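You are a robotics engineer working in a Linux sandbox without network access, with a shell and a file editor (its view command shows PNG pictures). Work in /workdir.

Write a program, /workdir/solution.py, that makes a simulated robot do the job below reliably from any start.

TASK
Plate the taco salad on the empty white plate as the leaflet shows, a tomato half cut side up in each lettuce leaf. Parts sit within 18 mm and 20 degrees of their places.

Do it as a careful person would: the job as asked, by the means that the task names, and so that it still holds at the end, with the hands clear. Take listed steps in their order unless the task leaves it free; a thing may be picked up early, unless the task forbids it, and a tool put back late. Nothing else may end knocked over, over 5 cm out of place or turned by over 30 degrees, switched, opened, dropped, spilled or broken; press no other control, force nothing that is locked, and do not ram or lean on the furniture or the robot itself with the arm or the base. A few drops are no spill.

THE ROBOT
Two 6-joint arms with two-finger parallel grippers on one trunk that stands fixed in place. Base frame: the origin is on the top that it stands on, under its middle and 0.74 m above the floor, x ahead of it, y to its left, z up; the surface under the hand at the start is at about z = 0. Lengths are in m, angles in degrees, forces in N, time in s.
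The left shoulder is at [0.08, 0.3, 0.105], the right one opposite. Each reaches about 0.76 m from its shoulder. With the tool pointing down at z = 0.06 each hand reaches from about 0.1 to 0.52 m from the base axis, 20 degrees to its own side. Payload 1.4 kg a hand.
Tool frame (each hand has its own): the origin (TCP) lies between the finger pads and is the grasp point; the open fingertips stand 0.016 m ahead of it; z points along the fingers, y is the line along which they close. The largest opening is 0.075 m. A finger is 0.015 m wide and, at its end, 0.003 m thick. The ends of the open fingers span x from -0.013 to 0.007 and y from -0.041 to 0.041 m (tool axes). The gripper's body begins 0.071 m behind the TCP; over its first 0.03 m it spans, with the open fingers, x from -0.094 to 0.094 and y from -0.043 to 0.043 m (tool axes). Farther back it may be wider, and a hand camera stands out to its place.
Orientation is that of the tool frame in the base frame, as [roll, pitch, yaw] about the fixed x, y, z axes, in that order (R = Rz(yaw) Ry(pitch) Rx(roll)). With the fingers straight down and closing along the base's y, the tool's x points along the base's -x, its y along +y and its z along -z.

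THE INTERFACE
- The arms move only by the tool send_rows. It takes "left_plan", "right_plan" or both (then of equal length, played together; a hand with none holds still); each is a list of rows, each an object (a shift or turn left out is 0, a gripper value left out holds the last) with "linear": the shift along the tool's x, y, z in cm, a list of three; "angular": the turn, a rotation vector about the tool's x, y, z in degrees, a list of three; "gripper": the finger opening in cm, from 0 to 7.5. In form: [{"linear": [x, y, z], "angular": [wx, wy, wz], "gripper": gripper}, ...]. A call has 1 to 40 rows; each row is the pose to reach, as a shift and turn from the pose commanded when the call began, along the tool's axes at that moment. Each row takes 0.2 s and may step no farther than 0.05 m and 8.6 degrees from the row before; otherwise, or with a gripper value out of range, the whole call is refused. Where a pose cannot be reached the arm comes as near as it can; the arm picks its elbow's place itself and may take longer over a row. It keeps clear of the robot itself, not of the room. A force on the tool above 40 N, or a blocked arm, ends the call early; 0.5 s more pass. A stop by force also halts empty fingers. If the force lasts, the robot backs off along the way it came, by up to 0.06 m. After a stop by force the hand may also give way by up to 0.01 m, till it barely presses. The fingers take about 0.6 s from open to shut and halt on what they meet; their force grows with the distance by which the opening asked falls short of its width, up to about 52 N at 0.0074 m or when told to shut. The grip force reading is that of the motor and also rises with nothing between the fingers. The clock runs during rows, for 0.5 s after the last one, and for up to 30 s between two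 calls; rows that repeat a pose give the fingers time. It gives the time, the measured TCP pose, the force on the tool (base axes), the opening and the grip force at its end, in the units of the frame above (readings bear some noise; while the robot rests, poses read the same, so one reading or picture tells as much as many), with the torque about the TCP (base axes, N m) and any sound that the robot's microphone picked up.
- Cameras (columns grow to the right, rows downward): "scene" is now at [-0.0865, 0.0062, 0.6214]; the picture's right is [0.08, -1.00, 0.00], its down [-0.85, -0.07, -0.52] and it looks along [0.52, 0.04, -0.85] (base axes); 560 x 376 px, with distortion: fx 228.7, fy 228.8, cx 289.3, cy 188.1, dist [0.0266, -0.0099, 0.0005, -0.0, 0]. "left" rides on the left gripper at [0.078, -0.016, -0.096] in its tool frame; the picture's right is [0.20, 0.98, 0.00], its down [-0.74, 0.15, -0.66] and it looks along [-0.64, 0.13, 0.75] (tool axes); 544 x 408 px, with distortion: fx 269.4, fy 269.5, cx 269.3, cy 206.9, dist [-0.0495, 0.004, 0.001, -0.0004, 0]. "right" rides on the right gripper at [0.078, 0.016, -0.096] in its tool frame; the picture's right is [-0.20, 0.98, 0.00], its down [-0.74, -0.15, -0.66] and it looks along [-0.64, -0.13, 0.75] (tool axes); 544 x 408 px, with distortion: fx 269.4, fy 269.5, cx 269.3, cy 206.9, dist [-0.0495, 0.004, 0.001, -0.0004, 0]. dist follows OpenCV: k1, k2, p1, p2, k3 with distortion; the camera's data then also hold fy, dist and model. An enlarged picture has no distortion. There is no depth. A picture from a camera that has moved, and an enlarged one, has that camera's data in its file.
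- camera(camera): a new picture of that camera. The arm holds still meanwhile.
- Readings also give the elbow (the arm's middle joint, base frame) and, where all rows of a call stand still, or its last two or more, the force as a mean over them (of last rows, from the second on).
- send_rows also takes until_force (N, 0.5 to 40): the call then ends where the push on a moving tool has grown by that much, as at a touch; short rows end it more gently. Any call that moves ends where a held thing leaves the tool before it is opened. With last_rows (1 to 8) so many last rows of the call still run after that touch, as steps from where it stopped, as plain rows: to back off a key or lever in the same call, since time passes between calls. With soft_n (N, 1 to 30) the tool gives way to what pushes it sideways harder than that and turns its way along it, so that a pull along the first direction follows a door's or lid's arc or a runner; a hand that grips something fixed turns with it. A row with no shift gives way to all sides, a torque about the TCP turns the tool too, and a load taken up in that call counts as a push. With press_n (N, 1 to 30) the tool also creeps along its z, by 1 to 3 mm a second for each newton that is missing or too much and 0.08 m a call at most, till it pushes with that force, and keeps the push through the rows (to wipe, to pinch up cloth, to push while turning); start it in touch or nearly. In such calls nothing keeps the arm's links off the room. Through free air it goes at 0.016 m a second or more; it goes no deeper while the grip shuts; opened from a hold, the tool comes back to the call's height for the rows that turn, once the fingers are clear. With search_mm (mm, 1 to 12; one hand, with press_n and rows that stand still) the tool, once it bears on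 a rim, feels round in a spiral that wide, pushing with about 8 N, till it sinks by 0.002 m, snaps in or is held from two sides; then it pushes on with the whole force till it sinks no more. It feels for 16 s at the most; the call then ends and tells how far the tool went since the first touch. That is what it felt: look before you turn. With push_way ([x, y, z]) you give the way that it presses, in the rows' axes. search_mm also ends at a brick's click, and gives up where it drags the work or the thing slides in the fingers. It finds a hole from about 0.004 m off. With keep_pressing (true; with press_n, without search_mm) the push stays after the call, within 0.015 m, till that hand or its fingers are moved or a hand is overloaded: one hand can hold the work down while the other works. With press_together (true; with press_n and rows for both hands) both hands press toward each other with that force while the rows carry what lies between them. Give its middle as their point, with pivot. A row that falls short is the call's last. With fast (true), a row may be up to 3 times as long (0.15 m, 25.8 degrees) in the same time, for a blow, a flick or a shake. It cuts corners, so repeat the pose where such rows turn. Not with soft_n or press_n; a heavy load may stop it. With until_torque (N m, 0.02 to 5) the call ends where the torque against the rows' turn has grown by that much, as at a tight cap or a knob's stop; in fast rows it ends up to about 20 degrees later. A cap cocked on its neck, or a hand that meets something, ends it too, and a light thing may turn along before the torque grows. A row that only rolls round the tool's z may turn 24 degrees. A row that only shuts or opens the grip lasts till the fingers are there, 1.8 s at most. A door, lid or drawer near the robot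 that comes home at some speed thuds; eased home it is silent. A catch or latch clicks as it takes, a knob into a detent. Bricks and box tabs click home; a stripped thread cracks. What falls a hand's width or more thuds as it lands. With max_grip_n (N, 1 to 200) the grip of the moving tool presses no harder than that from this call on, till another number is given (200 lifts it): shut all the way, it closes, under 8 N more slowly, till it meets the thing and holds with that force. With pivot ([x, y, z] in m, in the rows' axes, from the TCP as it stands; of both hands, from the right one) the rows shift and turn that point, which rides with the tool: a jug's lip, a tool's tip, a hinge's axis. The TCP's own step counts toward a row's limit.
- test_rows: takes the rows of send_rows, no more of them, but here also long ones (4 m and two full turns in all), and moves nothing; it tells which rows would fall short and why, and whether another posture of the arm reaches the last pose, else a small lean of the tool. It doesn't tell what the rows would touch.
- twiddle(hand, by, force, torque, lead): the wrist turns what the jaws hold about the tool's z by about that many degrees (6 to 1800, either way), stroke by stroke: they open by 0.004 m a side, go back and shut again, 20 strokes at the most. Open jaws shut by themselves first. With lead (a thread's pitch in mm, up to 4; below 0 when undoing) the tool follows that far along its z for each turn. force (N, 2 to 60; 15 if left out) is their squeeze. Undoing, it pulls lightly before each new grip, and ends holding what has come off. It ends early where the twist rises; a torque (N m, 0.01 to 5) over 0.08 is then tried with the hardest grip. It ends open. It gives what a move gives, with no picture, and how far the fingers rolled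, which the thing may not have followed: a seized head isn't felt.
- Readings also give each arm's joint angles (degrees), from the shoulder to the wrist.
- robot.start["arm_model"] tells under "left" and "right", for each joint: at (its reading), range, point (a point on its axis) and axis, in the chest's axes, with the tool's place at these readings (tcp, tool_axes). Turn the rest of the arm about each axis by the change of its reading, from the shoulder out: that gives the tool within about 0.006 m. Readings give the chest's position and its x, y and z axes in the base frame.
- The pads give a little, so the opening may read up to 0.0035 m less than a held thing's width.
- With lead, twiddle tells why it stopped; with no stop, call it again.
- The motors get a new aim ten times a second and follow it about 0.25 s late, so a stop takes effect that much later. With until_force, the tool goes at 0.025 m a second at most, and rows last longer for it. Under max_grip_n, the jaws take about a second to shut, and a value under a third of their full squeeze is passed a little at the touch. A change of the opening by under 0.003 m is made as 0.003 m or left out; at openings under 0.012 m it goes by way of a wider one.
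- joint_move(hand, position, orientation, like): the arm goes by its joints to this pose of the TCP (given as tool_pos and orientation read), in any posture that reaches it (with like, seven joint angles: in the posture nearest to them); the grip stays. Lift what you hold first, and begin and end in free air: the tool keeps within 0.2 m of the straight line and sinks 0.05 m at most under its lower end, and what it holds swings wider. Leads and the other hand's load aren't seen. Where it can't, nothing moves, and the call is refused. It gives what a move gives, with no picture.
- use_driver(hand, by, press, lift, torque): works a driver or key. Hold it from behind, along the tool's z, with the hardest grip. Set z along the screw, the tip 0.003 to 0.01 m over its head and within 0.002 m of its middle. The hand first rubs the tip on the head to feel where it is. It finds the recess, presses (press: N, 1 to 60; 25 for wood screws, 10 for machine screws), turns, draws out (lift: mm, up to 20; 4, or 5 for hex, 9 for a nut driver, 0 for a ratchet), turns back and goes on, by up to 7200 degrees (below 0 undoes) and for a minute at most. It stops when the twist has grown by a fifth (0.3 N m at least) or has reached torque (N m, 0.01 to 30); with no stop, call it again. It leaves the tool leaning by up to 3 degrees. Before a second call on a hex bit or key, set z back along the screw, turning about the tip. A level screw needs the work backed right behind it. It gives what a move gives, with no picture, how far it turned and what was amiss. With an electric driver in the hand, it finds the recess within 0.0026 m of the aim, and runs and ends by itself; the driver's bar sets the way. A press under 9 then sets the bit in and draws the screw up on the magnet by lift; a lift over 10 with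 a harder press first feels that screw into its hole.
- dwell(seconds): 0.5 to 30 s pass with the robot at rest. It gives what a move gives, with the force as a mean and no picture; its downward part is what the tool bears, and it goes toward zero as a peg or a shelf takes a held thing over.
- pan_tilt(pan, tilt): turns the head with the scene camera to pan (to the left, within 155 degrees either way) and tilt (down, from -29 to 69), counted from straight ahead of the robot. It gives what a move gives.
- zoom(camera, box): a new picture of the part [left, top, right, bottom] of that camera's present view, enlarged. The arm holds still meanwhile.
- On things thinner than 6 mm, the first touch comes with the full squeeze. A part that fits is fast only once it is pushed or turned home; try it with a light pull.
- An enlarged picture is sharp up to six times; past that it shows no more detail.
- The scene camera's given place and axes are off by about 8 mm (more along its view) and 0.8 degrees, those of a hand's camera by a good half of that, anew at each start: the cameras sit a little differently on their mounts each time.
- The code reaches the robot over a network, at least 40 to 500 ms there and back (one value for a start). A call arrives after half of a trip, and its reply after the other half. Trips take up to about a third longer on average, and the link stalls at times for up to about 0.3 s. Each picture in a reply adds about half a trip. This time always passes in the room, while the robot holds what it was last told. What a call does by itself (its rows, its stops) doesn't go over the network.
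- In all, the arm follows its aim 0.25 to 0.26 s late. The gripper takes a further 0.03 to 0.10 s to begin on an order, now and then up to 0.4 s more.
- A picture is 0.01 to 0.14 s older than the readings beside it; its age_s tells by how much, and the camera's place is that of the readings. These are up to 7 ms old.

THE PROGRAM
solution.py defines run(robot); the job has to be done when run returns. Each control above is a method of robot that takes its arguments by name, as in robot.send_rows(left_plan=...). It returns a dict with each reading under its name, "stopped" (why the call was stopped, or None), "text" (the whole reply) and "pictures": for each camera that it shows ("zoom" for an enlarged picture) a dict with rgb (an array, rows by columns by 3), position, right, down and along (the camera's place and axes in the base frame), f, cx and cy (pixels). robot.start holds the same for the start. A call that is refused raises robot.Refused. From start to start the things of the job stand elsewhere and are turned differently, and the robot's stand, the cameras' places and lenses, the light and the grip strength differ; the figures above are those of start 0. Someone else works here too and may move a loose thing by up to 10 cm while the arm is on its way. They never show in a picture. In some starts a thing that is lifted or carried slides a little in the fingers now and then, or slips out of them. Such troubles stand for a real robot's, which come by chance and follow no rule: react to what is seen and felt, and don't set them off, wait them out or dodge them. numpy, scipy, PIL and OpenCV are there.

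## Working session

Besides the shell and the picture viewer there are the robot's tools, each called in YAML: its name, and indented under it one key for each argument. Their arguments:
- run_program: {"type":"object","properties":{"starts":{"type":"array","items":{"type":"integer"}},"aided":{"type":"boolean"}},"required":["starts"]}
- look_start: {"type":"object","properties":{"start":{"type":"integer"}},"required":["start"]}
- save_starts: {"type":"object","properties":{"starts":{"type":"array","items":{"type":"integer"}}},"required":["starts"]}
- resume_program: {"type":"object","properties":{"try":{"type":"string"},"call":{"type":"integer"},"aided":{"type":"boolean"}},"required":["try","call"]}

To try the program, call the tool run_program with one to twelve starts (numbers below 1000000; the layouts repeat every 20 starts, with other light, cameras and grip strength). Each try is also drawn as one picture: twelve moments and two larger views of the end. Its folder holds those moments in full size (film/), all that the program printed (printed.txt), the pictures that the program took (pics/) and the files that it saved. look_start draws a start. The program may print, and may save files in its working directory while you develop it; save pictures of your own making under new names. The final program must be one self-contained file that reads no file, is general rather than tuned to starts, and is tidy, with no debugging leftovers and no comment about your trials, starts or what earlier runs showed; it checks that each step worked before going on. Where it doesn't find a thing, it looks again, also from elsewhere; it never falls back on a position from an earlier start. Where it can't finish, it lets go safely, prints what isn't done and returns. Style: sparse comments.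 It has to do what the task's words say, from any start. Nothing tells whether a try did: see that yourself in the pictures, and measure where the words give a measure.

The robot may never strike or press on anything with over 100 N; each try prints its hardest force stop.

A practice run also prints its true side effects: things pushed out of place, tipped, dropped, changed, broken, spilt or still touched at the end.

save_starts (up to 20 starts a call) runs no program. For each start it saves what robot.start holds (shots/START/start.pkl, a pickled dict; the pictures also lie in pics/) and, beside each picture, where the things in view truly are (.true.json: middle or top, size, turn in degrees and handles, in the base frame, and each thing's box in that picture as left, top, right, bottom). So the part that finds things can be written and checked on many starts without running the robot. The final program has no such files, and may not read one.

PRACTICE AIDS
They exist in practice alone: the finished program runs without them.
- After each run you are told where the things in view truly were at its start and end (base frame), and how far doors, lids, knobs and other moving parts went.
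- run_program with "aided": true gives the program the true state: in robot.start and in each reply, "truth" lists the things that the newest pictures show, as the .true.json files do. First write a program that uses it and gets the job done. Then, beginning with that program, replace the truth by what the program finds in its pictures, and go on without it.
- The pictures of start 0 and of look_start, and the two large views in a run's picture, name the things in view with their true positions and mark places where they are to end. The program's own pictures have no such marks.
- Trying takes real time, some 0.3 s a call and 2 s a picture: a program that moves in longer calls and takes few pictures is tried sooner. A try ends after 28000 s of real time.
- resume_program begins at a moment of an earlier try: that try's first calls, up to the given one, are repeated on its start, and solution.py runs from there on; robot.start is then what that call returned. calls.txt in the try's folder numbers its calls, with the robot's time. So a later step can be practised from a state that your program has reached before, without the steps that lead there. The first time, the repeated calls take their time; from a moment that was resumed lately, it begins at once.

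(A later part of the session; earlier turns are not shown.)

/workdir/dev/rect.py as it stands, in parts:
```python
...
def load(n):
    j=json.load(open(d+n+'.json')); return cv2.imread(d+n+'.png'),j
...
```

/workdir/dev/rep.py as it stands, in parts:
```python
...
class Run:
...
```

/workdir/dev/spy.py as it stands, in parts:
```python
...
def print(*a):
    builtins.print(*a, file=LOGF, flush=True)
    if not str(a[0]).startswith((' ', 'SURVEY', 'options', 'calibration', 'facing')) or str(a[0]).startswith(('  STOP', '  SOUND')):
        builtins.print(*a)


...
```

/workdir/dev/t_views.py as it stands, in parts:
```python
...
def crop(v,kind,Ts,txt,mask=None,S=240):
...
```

View /workdir/dev/ends_118.png

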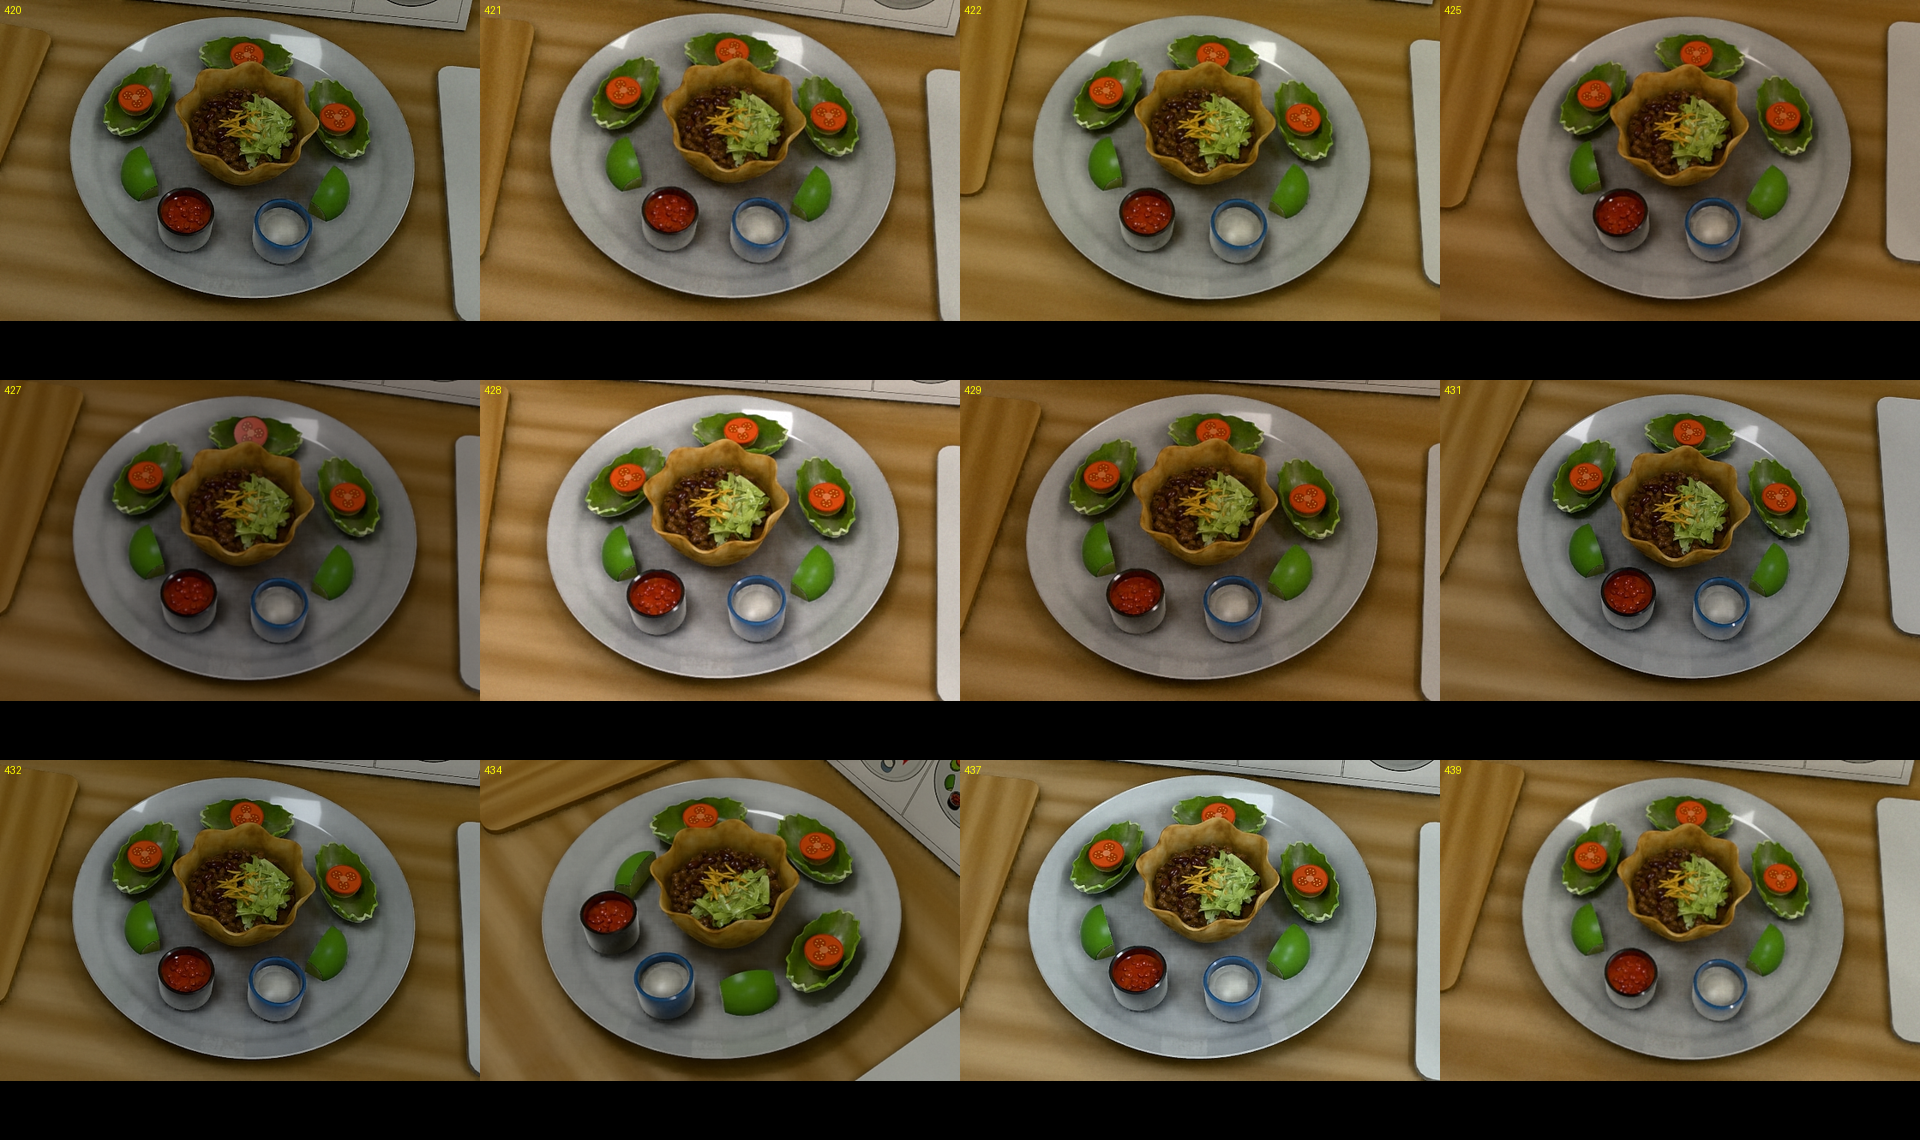

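```bash
cd /workdir; python - <<'EOF'
import glob,json
import numpy as np, cv2
from PIL import Image
r='runs/118_start427/pics/'
print(sorted(f.split('/')[-1] for f in glob.glob(r+'*.png'))[-30:])
print(open(r+'521_zoom.json').read())
im=Image.open(r+'521_zoom.png').convert('RGB'); print(im.size)
s=im.size[0]/480
c=im.crop((int(200*s),int(20*s),int(310*s),int(90*s))).resize((1100,700),Image.BICUBIC); c.save('dev/c427.png')
EOF
cat src/e_table.py
```

```text
['378_zoom.png', '382_zoom.png', '392_left.png', '403_left.png', '405_scene.png', '406_zoom.png', '407_zoom.png', '408_zoom.png', '412_zoom.png', '422_left.png', '433_left.png', '435_scene.png', '436_zoom.png', '437_zoom.png', '441_zoom.png', '451_right.png', '462_right.png', '464_scene.png', '465_zoom.png', '466_zoom.png', '470_zoom.png', '480_right.png', '491_right.png', '493_scene.png', '494_zoom.png', '497_zoom.png', '507_left.png', '518_left.png', '520_scene.png', '521_zoom.png']
{"position": [-0.0814, 0.011, 0.6275], "right": [0.1388, -0.9903, 0.0], "down": [-0.8004, -0.1122, -0.5888], "along": [0.5831, 0.0817, -0.8083], "f": 1008.7, "cx": 249.8, "cy": 150.6, "age_s": 0.025}
(560, 375)


# --------------------------------------------------------------- the table

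STOCK = {'bowl': 1, 'salsa': 1, 'sour cream': 1, 'leaf': 3, 'lime': 2, 'tomato': 3}
SEEDS = {'bowl': ('green', 300, 0.04), 'salsa': ('ripe', 350, 0.03), 'sour cream': ('blue', 100, 0.027),
         'leaf': ('leafy', 700, 0.018), 'lime': ('leafy', 300, 0.016), 'tomato': ('scarlet', 130, 0.015)}
TIPPING = {'bowl': 0.08, 'salsa': 0.08, 'sour cream': 0.08, 'leaf': 0.12, 'lime': 0.15, 'tomato': 0.4}
TILES = [[(0, 1), (0, -1), (-0.7, -1), (-0.7, 1), (-1, 0)], [(0, -2), (0, 2), (-1, -2), (-1, 2), (1, -1.5), (1, 1.5)]]
LEAF_FLOOR = 0.003
# A part that has slipped from the fingers may lie this high, on top of another, and tip more than usual.
PERCHES = (0.0, 0.018, 0.034)
FALLEN_TIPPING = {**TIPPING, 'bowl': 0.16, 'salsa': 0.28, 'sour cream': 0.28}


class Part:
    def __init__(self, kind, T, doubt=0.0, perch=0.0, fell=False):
        self.kind, self.T, self.doubt, self.perch, self.fell = kind, T, doubt, perch, fell
        self.stops = self.snags = 0
        self.hidden = False
        self.seen, self.verdict = None, (0.0, 0.0)  #D

    @property
    def points(self):
        return apply(self.T, SHAPES[self.kind])

    def surroundings(self, margin):
        return np.vstack([self.points + step for step in ring(margin, 0, count=4)])


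def tipping_cost(kind, tilt, tip):
    usual = tilt / tip
    if kind == 'tomato':
        return np.interp(tilt / DEG, (0, 58, 74, 88, 160, 175), (0, 0.02, 0.04, 0.25, 0.25, 0.06))
    return 0.008 * np.minimum(usual, 4) + (0 if kind == 'lime' else 0.05 * np.maximum(usual - 4, 0) ** 2)


def mirrored(T, eye):
    """The other pose of a tomato half that has the same outline: its cut face turned toward the eye, or away."""
    face = apply(T, 0.008 * UP)
    sight = (face - eye) / np.linalg.norm(face - eye)
    axis = T[:3, 2] - 2 * (T[:3, 2] @ sight) * sight
    other = pose(rot(swing(axis)), face - 0.008 * axis)
    rise = Part('tomato', other).points[:, 2].min() - Part('tomato', T).points[:, 2].min()
    return shifted(other, -rise * sight / sight[2])


def face_down(T):
    return tilt_of(T) > 150 * DEG


def holds(leaf, T):
    return leaf.kind == 'leaf' and np.linalg.norm(apply(inv(leaf.T), T[:3, 3])[:2] / (0.036, 0.018)) < 1


def resting(kind, T, level):
    """The poses T, raised or lowered till the part stands on this level."""
    return shifted(T, np.multiply.outer(level - apply(T, SHAPES[kind])[..., 2].min(-1), UP))


class Table:
    """What is known of the things on the table."""

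    def __init__(self, head):
        self.head, self.parts, self.disproved, self.fallen = head, [], [], {}
        self.plate = self.leaflet = self.facing = None

    @property
    def layout(self):
        return pose(rot_z(self.facing), self.plate)

    def on_plate(self, T):
        return gap(T, pose(p=self.plate)) < 0.135

    def missing(self):
        return [kind for kind, count in STOCK.items() if sum(part.kind == kind for part in self.parts) < count]

    def ground(self, matcher, kind, T):
        """The height of what a part stands on, and how unsure that is."""
        if self.on_plate(T):
            return FLOOR + LEAF_FLOOR * (kind == 'tomato' and any(holds(part, T) for part in self.parts)), 0.002
        if kind in ('bowl', 'salsa', 'sour cream'):
            return 0.004, 0.004
        around = apply(T, SHAPES[kind] * [1.3, 1.3, 0]) * [1, 1, 0]
        pale = (matcher.at('white', pose(), around) > 0).sum()
        wood = (matcher.at('wood', pose(), around) > 0).sum()
        return (BOARD if pale > 2 * wood else 0.0), (0.002 if min(pale, wood) < 0.1 * (pale + wood) else 0.004)

    def level(self, matcher, kind, T, perch):
        level, unsure = (perch, 0.007) if perch else self.ground(matcher, kind, T)
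        return level, np.hypot(unsure, matcher.view.height_doubt)

    def borne(self, part):
        """Whether something under the part stands high enough to bear it on its perch."""
        tops = [other.points[:, 2].max() for other in self.parts
                if not other.fell and gap(other.T, part.T) < np.abs(SHAPES[other.kind]).max() + 0.015]
        on_rim = abs(gap(part.T, pose(p=self.plate)) - 0.138) < 0.018
        return part.perch < max([PLATE_RIM[0, 2] * on_rim, *tops]) + 0.006

    def fit(self, matcher, kind, T, reach, axes=(UP,), perch=0.0):
        """A standing part's pose near T, and the verdict on it. Its axis is one of these unless they fit far worse."""
        eye = matcher.view.T[:3, 3]
        matcher.hide([part for part in self.parts if not holds(part, T) and not holds(Part(kind, T), part.T)
                      and 0.03 < gap(part.T, T) < 0.16
                      and np.linalg.norm(part.T[:3, 3] - eye) < np.linalg.norm(T[:3, 3] - eye)])
        start = T

        def cost(poses):
            rise = apply(poses, SHAPES[kind][::3])[..., 2].min(1) - level
            astray = np.linalg.norm(poses[:, :2, 3] - start[:2, 3], axis=1) / (2 * reach)
            return (matcher.misfit(kind, poses) + 0.02 * (rise / unsure) ** 2 + 0.01 * astray ** 2
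                    + tipping_cost(kind, tilt_of(poses), tip))

        tip = (FALLEN_TIPPING if kind in self.fallen else TIPPING)[kind]
        level, unsure = self.level(matcher, kind, T, perch)
        if reach > 0.008:
            grid = shifted(T, np.mgrid[-7:8, -7:8, :1].reshape(3, -1).T * reach / 3)
            T = grid[(cost(grid) - 0.4 * matcher.in_sight(kind, grid)).argmin()]
        T = search(cost, T, [0.005, 0.005, 0.002, tip, tip, 0.2], 12)
        if kind == 'bowl':
            turned = T @ pose(rot_z(np.arange(48) * 7.5 * DEG))
            T = turned[cost(turned).argmin()]
        level, unsure = self.level(matcher, kind, T, perch)
        guesses = [T, mirrored(T, eye)] if kind == 'tomato' and tilt_of(T) > 0.4 else [T]
        fits = np.array([search(cost, guess, [0.002, 0.002, 0.002, tip / 2, tip / 2, 0.05], 10) for guess in guesses])
        tipped = fits[cost(fits).argmin()]
        guesses = resting(kind, pose(rot(swing(np.array(axes))) @ rot_z(yaw_of(tipped)), tipped[:3, 3]), level)
        fits = np.array([search(cost, guess, [0.003, 0.003, 0.002, 0, 0, 0.08], 9) for guess in guesses])
        plain = fits[cost(fits).argmin()]
        costs = cost(np.array([plain, tipped]))
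        T = plain if costs[0] < costs[1] + (0.11 if kind == 'leaf' else 0.07) or face_down(plain) else tipped
        return T, matcher.verdict(kind, T)

    def track(self, matcher, part, reach, close=False):
        """Finds a known part again near where it was. Tells whether it is there; None if the view doesn't show."""
        matcher.hide([])
        if matcher.in_sight(part.kind, part.T) < 0.3 or face_down(part.T) and not close:
            return None
        axes = [part.T[:3, 2]] * close + [UP] * (part.kind == 'tomato' or not close)
        T, verdict = self.fit(matcher, part.kind, part.T, reach, axes, part.perch)
        for perch in PERCHES if close and part.fell else ():
            guess = shifted(levelled(T), matcher.view.lift(T[:3, 3], perch - part.perch))
            other, misfit = self.fit(matcher, part.kind, guess, reach, perch=perch)
            log('  perch', perch, round(misfit, 2), 'against', part.perch, round(verdict, 2))  #D
            if misfit < min(verdict - 0.03, 0.7) and self.borne(Part(part.kind, other, perch=perch)):
                T, verdict, part.perch = other, misfit, perch
        share, expected = matcher.in_sight(part.kind, T), matcher.in_sight(part.kind, part.T)
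        part.verdict = verdict, share  #D
        if verdict < 1 and (share > 0.75 or share > 0.45 and (close or gap(T, part.T) > 0.008)):
            part.T = T
            return True
        gone = expected > 0.3 and matcher.verdict(part.kind, part.T) > 1.6 and (verdict > 1.3 or share < 0.12)
        return False if gone else None

    def check_face(self, matcher, part):
        """A tomato half on its cut face has nearly the outline of an upright one; only a close view tells."""
        if part.kind == 'tomato' and part.fell and matcher.lacks_seeds(part.T):
            turned = pose(rot([3.13, 0, 0]), part.T[:3, 3])
            part.T = self.fit(matcher, 'tomato', turned, 0.012, [turned[:3, 2]], part.perch)[0]
            log('  face down', part.T[:3, 3] * 1e3, truth_of(part))  #D

    def possible(self, spot):
        ahead, aside, _ = apply(inv(self.leaflet), spot)
        return (ahead < 0 or abs(aside) > 0.26) and 0.06 < np.linalg.norm(spot[:2]) < 0.9 and spot[0] > -0.05

    def detect(self, matchers):
        """Adds the missing parts that show in these views, keeping the best matches of each kind."""
        for kind in self.missing():
            known, tried, cut_off = len(self.parts), set(), []
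            room = STOCK[kind] - sum(part.kind == kind for part in self.parts)
            for matcher in matchers * 2 if kind in ('leaf', 'lime', 'tomato') else matchers:
                for spots in self.unexplained(matcher, kind):
                    if (matcher, *spots[1]) not in tried:
                        tried.add((matcher, *spots[1]))
                        for perch in PERCHES if kind in self.fallen else PERCHES[:1]:
                            cut_off += self.try_at(matcher, kind, spots + matcher.view.lift(spots, perch), perch)
            for part in cut_off:
                if not self.twin(part):
                    spot = part.T[:3, 3]
                    self.try_at(Matcher(self.head.zoom(part.surroundings(0.06)), spot), kind, spot[None], part.perch)
            self.parts[known:] = sorted(self.parts[known:], key=lambda part: part.doubt)[:room]

    def twin(self, part):
        """The known part that lies where this one would."""
        return next((other for other in self.parts
                     if gap(other.T, part.T) < 0.02 and (part.kind, other.kind) != ('tomato', 'leaf')), None)

    def unexplained(self, matcher, kind):
        """For each patch of this kind's colour that no known part covers, its middle and its thickest spot."""
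        name, least, height = SEEDS[kind]
        mask = filled(grown(matcher.masks[name], 0.001 * matcher.scale))
        for part in self.parts:
            if part.kind != 'leaf' or kind != 'tomato':
                mask &= ~grown(matcher.view.cover(part.points), 0.003 * matcher.scale)
        for blob in blobs(mask, least * 1e-6 * matcher.scale ** 2):
            thickest = np.unravel_index(depth_inside(blob).argmax(), blob.shape)[::-1]
            spots = matcher.view.on_level([np.argwhere(blob).mean(0)[::-1], thickest], height)
            if self.possible(spots[0]):
                yield spots

    def try_at(self, matcher, kind, spots, perch):
        """Adds a part that fits near these spots; one that the picture's edge cuts off is given back instead."""
        turns = rot_z(np.arange(24) * 15 * DEG)
        if kind == 'tomato':
            turns = np.concatenate([turns[::2] @ rot([tip, 0, 0]) for tip in (0.0, 0.45, 0.9, 3.0)])
        elif kind in LIPS and kind in self.fallen:
            turns = np.concatenate([turns[::2] @ rot([tip, 0, 0]) for tip in (0.0, 0.35, 0.7, 1.0)])
        elif kind == 'bowl' and kind in self.fallen:
            turns = np.concatenate([turns, *(lean @ turns[::2] for lean in rot(ring(0.5, 0, count=8)))])
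        offsets = np.vstack([ring(radius, 0, count=8) for radius in (0.001, 0.006, 0.013, 0.025)])
        if kind == 'bowl':
            spots = spots - 0.007 * UP
        poses = pose(turns[:, None, None], spots[:, None] + offsets).reshape(-1, 4, 4)
        poses = resting(kind, poses, perch or 0.005)
        matcher.hide([])
        scores = matcher.misfit(kind, poses)
        if scores.min() > 0.85:
            return []
        T, verdict = self.fit(matcher, kind, poses[scores.argmin()], 0.005, perch=perch)
        log('  try', kind, T[:3, 3] * 1e3, round(scores.min(), 2), round(verdict, 2), round(matcher.in_sight(kind, T), 2), level=2)  #D
        verdict += np.clip(2 * (gap(self.fallen.get(kind, T), T) - 0.1), 0, 0.4)
        refuted = sum(old.kind == kind and old.perch == perch and gap(old.T, T) < 0.02 for old in self.disproved)
        part = Part(kind, T, verdict + 0.4 * refuted + 0.12 * bool(perch), perch, kind in self.fallen)
        if not self.borne(part):
            return []
        if (np.abs(matcher.view.project(part.points) / matcher.view.size - 0.5) > 0.5).any():
            return [part] if verdict < 1 else []
        twin = self.twin(part)
        around = ring(np.abs(SHAPES[kind]).max() + 0.012, 0) + T[:3, 3] * [1, 1, 0]
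        ground = np.fmax(*(matcher.at(name, pose(), around) for name in ('wood', 'white')))
        if verdict < 0.9 and matcher.in_sight(kind, T) > 0.3 and (self.on_plate(T) or (ground > 0).mean() > 0.2):
            part.verdict = verdict, 1  #D
            if twin is None:
                self.parts.append(part)
            elif twin.kind == kind and part.doubt < twin.doubt:
                twin.T, twin.doubt, twin.perch = T, part.doubt, perch
        return []

    def follow_plate(self, view):
        """Takes the plate's place from this view, and with it that of what lies on it. Gives how far it has moved."""
        plate = find_rim(view)[0]
        if plate is None:
            return 0.0
        moved = np.linalg.norm(plate - self.plate)
        for part in self.parts:
            if moved > 0.006 and self.on_plate(part.T):
                part.T = shifted(part.T, plate - self.plate)
        self.plate = plate
        return moved

    def survey(self):
        """Looks at all parts from the head, and searches the table for those that aren't where they were."""
        self.follow_plate(self.head.look())
        waiting = sorted(self.parts, key=lambda part: part.T[0, 3])
        centres, matchers = [self.plate], []
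        while centres:
            centre = centres.pop()
            near = [part for part in waiting if gap(part.T, pose(p=centre)) < 0.2]
            points = [part.surroundings(0.03) for part in near]
            view = self.head.zoom(np.vstack(points + [ring(0.165, 0.02) + centre] * (centre is self.plate)))
            if centre is self.plate:
                self.follow_plate(view)
            matcher = Matcher(view, centre)
            for part in near:
                waiting.remove(part)
                if self.track(matcher, part, 0.005) is False and not (part.fell or part.hidden):
                    log('  lost', part.kind, part.T[:3, 3] * 1e3, part.verdict)  #D
                    self.parts.remove(part)
            matchers.append(matcher)
            centres = [part.T[:3, 3] for part in waiting[:1]]
        known = list(self.parts)
        for tiles in TILES:
            if self.missing() or any(part.doubt > 0.75 for part in self.parts[len(known):]):
                centres = [apply(self.layout, np.array([0.03 + 0.24 * x, 0.27 * y, 0.02])) for x, y in tiles]
                matchers += [Matcher(self.head.zoom(ring(0.2, 0) + centre), centre) for centre in centres]
                self.parts = list(known)
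                self.detect(matchers)
```

View /workdir/dev/c427.png

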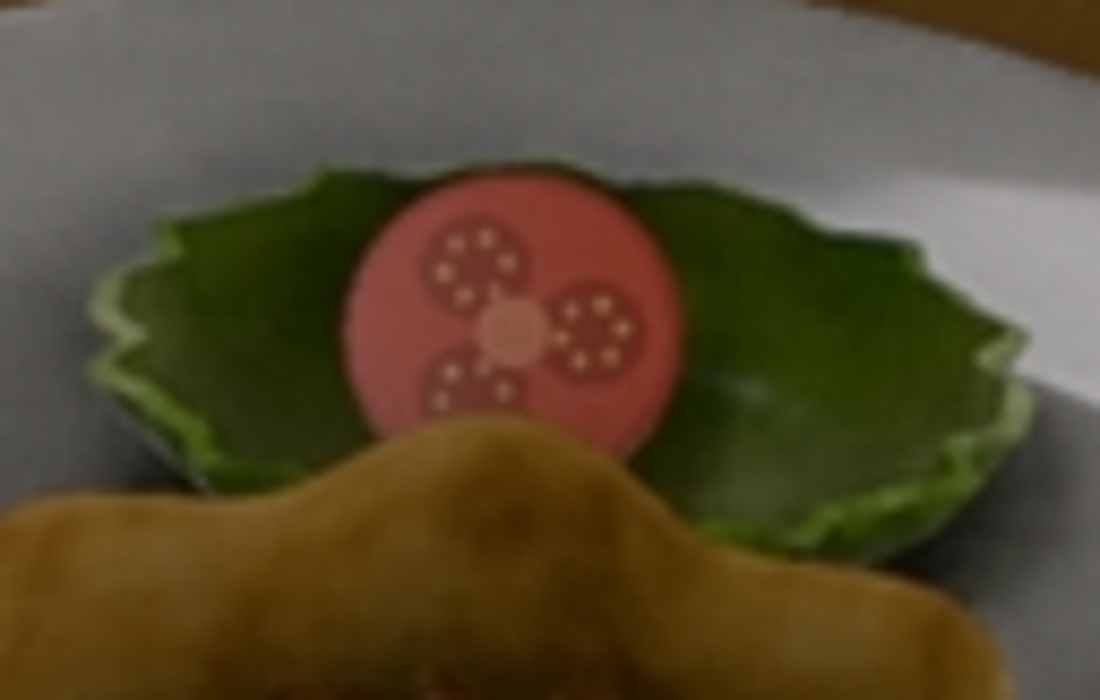

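```bash
cd /workdir; python - <<'EOF'
import glob,json
import numpy as np, cv2
from PIL import Image
from scipy.optimize import least_squares
r='runs/118_start427/pics/'
J=json.load(open(r+'521_zoom.json'))
im=np.array(Image.open(r+'521_zoom.png').convert('RGB')).astype(float)
K=8
big=cv2.resize(im,None,fx=K,fy=K,interpolation=cv2.INTER_CUBIC)
red=(big[...,0]-1.55*big[...,1])
c0=np.array([(233+513/1100*128)*K,(23+333/700*82)*K])
pts=[]
for a in np.radians(np.r_[np.arange(150,391,5)]):
    d=np.array([np.cos(a),np.sin(a)]); s=np.arange(12*K,26*K)
    p=c0+s[:,None]*d; v=big[p[:,1].round().astype(int),p[:,0].round().astype(int),0]
    g=np.gradient(cv2.GaussianBlur(v[:,None],(0,0),3)[:,0]); pts.append(p[g.argmin()])
pts=np.array(pts); uv=(pts+0.5)/K-0.5
R=np.array([J['right'],J['down'],J['along']]).T; o=np.array(J['position'])
rays=np.c_[(uv-[J['cx'],J['cy']])/J['f'],np.ones(len(uv))]@R.T
def res(x):
    n=np.array([x[2],x[3],1]); n/=np.linalg.norm(n); c=np.array([x[0],x[1],0.025])
    t=((c-o)@n)/(rays@n); P=o+t[:,None]*rays
    return (np.linalg.norm(P-c,axis=1)-x[4])*1e3
f=least_squares(res,[0.44,0.06,-0.2,0,0.015],loss='soft_l1',f_scale=0.2)
print(f.x,'tilt',np.degrees(np.arctan(np.hypot(*f.x[2:4]))),'rms mm',res(f.x).std())
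EOF
grep -h SCORE runs/0[6-9]*/printed.txt runs/1*/printed.txt | wc -l; grep -n "def final" -A28 dev/spy.py; cat dev/t_tilt.py
```

```text
[ 0.44406208  0.05078882 -0.40913852  0.0041325   0.01551937] tilt 22.252384852688543 rms mm 0.12913463322233623
116
89:def final(cook):
90-    atexit.unregister(final)
91-    pickle.dump(VIEWS, open('views.pkl', 'wb'))
92-    pickle.dump((dict(TRUE['robot'].start), TRUE['calls'], TRUE.get('parts'), cook.head.seat, cook.head.white, cook.table.leaflet, cook.table.facing, [(a.offsets, a.seat, a.white) for a in cook.arms]), open('calls.pkl', 'wb'))
93-    print('FINAL tries', {k: round(v, 1) for k, v in cook.tries.items() if v > 1.3}, 'cpu', round(time.process_time()))
94-    if TRUE['things'] and cook.table.facing is not None:
95-        cook.head.look()
96-        print('SCORE', score(TRUE['things'], round(cook.table.facing / (15 * DEG)) * 15 * DEG))
97-
98-
99-def slant(tool):
100-    return round(np.degrees(np.arccos(min(1, -tool[2, 2]))))
from rep import *
from multiprocessing import Pool
import lib; lib.VERB=0
RUNS=[d.split('/')[3] for d in sorted(glob.glob('/workdir/runs/0[789]?_*/views.pkl')+glob.glob('/workdir/runs/1??_*/views.pkl'))]
def one(name):
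    out=[]
    try: r=Run(name); V=views(name)
    except Exception as e: return out
    for x in V:
        if x['label'] not in ('hover','put') or x['kind']!='tomato' or not x['truth']: continue
        if x['label']=='put': continue
        tr=min([q for q in x['truth'] if KIND.get(q['name'])==x['kind']] or [None],key=lambda q:np.linalg.norm(np.array(q['centre'])-x['T'][:3,3]) if q else 0)
        if tr is None or np.linalg.norm(np.array(tr['centre'])-x['T'][:3,3])>0.028: continue
        prev=[p for p in r.parts or [] if p[0]<x['n']]
        if not prev: continue
        n,plate,parts=prev[-1]
        if not hasattr(x['view'],'height_doubt') or x['view'].height_doubt==0: x['view'].height_doubt=0.005
        t=Table(None); t.plate=plate; t.parts=[Part(*p) for p in parts if gap(p[1],x['before'])>0.015 or p[0]!=x['kind']]
        p=Part(x['kind'],x['before']); s=t.track(Matcher(x['view'],p.T[:3,3]),p,0.012,True)
        out.append((name,x['n'],tr['tilt'],p.verdict[0],tilt_of(p.T)/DEG-tr['tilt'],(p.T[2,3]-tr['centre'][2])*1e3,np.linalg.norm((p.T[:3,3]-tr['centre'])[:2])*1e3,tilt_of(x['before'])/DEG-tr['tilt']))
    return out
if __name__=='__main__':
    res=sum(Pool(2).map(one,RUNS),[]); pickle.dump(res,open('/tmp/tilt_%s.pkl'%sys.argv[1],'wb'))
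    a=np.array([x[2:] for x in res])
    for m in (a[:,0]<8,a[:,0]>=8):
        b=a[m]; print(len(b),'v %.2f p95 %.2f tilt err %.1f +- %.1f >9: %d z %.1f +- %.1f xy %.1f prior>9: %d'%(b[:,1].mean(),np.percentile(b[:,1],95),b[:,2].mean(),b[:,2].std(),(abs(b[:,2])>9).sum(),b[:,3].mean(),b[:,3].std(),b[:,4].mean(),(abs(b[:,5])>9).sum()))
    print([(x[0][:3]+x[0][9:],x[1],x[2],round(x[4]),round(x[7])) for x in res if abs(x[4])>9])
```

```bash
cd /workdir/dev; sed -n 1,88p spy.py; cat rep.py; cat > t_endtilt.py <<'EOF'
from rep import *
out=[]
for d in sorted(glob.glob('/workdir/runs/*/calls.pkl')):
    name=d.split('/')[3]
    if int(name[:3])<55: continue
    try: r=Run(name)
    except Exception as e: continue
    trs=[c[2]['truth'] for c in r.calls if c[0]=='camera' and c[1]['camera']=='scene' and c[2].get('truth')]
    if not trs: continue
    tr=trs[-1]
    pl=[t for t in tr if 'plate' in t['name']]
    if not pl: continue
    pl=np.array(pl[0]['centre'])
    row=[(round(t['tilt']),round(t['centre'][2]*1e3,1)) for t in tr if 'tomato' in t['name'] and np.linalg.norm((t['centre']-pl)[:2])<0.12]
    out+=[(name,)+x for x in row]
a=np.array([x[1] for x in out]); print(len(a),np.histogram(a,[0,3,6,10,15,20,25,30,45,181])[0])
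print([x for x in out if x[1]>=10])
EOF
python t_endtilt.py
```

```text
import pickle, time, atexit
VIEWS = []
import builtins
LOGF = open('log.txt', 'w')


def print(*a):
    builtins.print(*a, file=LOGF, flush=True)
    if not str(a[0]).startswith((' ', 'SURVEY', 'options', 'calibration', 'facing')) or str(a[0]).startswith(('  STOP', '  SOUND')):
        builtins.print(*a)


def score(things, facing):
    plate = np.array([t for t in things if t['name'] == 'serving plate'][0]['centre'])
    out = []
    for step in STEPS:
        for kind, b in step:
            a = facing + (b or 0) * DEG
            spot = plate + (b is not None) * CIRCLE * heading(np.array(a))
            c = [t for t in things if KIND.get(t['name']) == kind]
            if not c:
                out.append(kind[:3] + '?')
                continue
            t = min(c, key=lambda t: np.linalg.norm((t['centre'] - spot)[:2]))
            turn = wrap(t['yaw'] - (a + FACING[kind]) / DEG, 180 if kind == 'leaf' else 360) if kind in FACING else None
            out.append(f"{kind[:3]}{np.linalg.norm((t['centre'] - spot)[:2]) * 1e3:.0f}" + (f"/{turn:.0f}" if turn is not None else '') + (f"t{t['tilt']}" if t.get('tilt', 0) > 3 else ''))
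    return ' '.join(out)


def keep_view(label, view, part, before, arm):
    VIEWS.append(dict(label=label, view=dict(view.__dict__), kind=part.kind, T=part.T, before=before, tool=arm.tool, width=arm.width, side=arm.side, truth=TRUE['things'], n=TRUE['robot'].n))


np.set_printoptions(linewidth=200, suppress=True, precision=1, legacy='1.25')
VERB = 1
TRUE = {'things': [], 'robot': None, 'calls': []}
KIND = {'filled tortilla bowl': 'bowl', 'salsa pot': 'salsa', 'sour cream pot': 'sour cream', 'lettuce leaf': 'leaf', 'vine tomato half': 'tomato', 'lime wedge': 'lime'}


def log(*a, level=1):
    if level <= VERB:
        print(*[np.round(x, 2) if isinstance(x, tuple) and x and isinstance(x[0], float) and 0 else ('(%.2f %.2f)' % x if isinstance(x, tuple) and x and isinstance(x[0], (float, np.floating)) else x) for x in a])


class Spy:
    def __init__(self, robot):
        self.r, self.start, self.Refused = robot, robot.start, robot.Refused
        self.n = 0
        TRUE['robot'] = self

    def __getattr__(self, name):
        def call(**k):
            reply = getattr(self.r, name)(**k)
            self.n += 1
            if reply.get('truth') and reply.get('pictures'):
                TRUE['things'] = reply['truth']
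            if reply.get('stopped'):
                print('  STOP', self.n, reply['stopped'])
            for line in reply['text'].split('\n'):
                if 'sound' in line or 'heard' in line:
                    print('  SOUND', self.n, line)
            TRUE['calls'].append((name, k, {a: b for a, b in reply.items() if a != 'text'}))
            return reply
        return call


def truth_of(part):
    near = [t for t in TRUE['things'] if KIND.get(t['name']) == part.kind]
    if not near:
        return ''
    t = min(near, key=lambda t: np.linalg.norm(np.array(t['centre']) - part.T[:3, 3]))
    return f"| err {(part.T[:3, 3] - t['centre']) * 1e3} yaw {wrap(yaw_of(part.T) / DEG - t['yaw'], 180):.0f} ttilt {t['tilt']} z {t['centre'][2]}"


def report(cook):
    t = cook.table
    out = []
    for place in cook.tries:
        p = cook.occupant(place, 2)
        if p:
            out.append(f"{place[0][:3]}{cook.fault(p, place)*10:.0f}/{p.verdict[0]*10:.0f}")
    TRUE.setdefault('parts', []).append((TRUE['robot'].n, t.plate, [(p.kind, p.T) for p in t.parts]))
    worst = max(t.parts, key=lambda p: p.verdict[0])
    print('SURVEY', TRUE['robot'].n, len(t.parts), t.missing() or '', 'worst', worst.kind, round(worst.verdict[0], 2), ' '.join(out))


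from t_views import *
class Run:
    def __init__(s,name):
        s.dir=sorted(glob.glob(f'/workdir/runs/{name}')or glob.glob(f'/workdir/runs/{name}*'))[0]
        s.start,s.calls,s.parts,s.seat,s.white,s.leaflet,s.facing,arms=pickle.load(open(s.dir+'/calls.pkl','rb'))
        s.arms=[Arm(FakeRobot(s.start),side) for side in('left','right')]
        for a,c in zip(s.arms,arms): a.offsets,a.seat,a.white=c
    def head(s,n):
        """view of call n (1-based)"""
        full=[View(c[2]['pictures']['scene']) for c in s.calls[:n] if c[0]=='camera' and c[1]['camera']=='scene'][-1]
        v=View(list(s.calls[n-1][2]['pictures'].values())[0],s.white); v.T=full.given@s.seat@inv(full.given)@v.given; return v
    def survey(s,k):
        n,plate,parts=s.parts[k]; i=n
        while s.calls[i-1][0]=='zoom': i-=1
        return [s.head(j) for j in range(i,n+1)],plate,[Part(*p) for p in parts]
def overlay(v,parts,mask=None,k=1.5):
    im=cv2.resize(np.ascontiguousarray(v.rgb),None,fx=k,fy=k,interpolation=cv2.INTER_CUBIC)
    if mask is not None: cv2.drawContours(im,cv2.findContours(cv2.resize(mask.astype(np.uint8),None,fx=k,fy=k,interpolation=cv2.INTER_NEAREST),cv2.RETR_LIST,cv2.CHAIN_APPROX_NONE)[0],-1,(255,255,0),1)
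    for p in parts: cv2.polylines(im,[cv2.convexHull(np.clip((v.project(p.points)+.5)*k,-5000,5000).astype(np.int32))],True,(255,0,255),1)
    return im
101 [99  0  1  0  0  0  0  0  1]
[('085_start127', 168, 20.0)]
```

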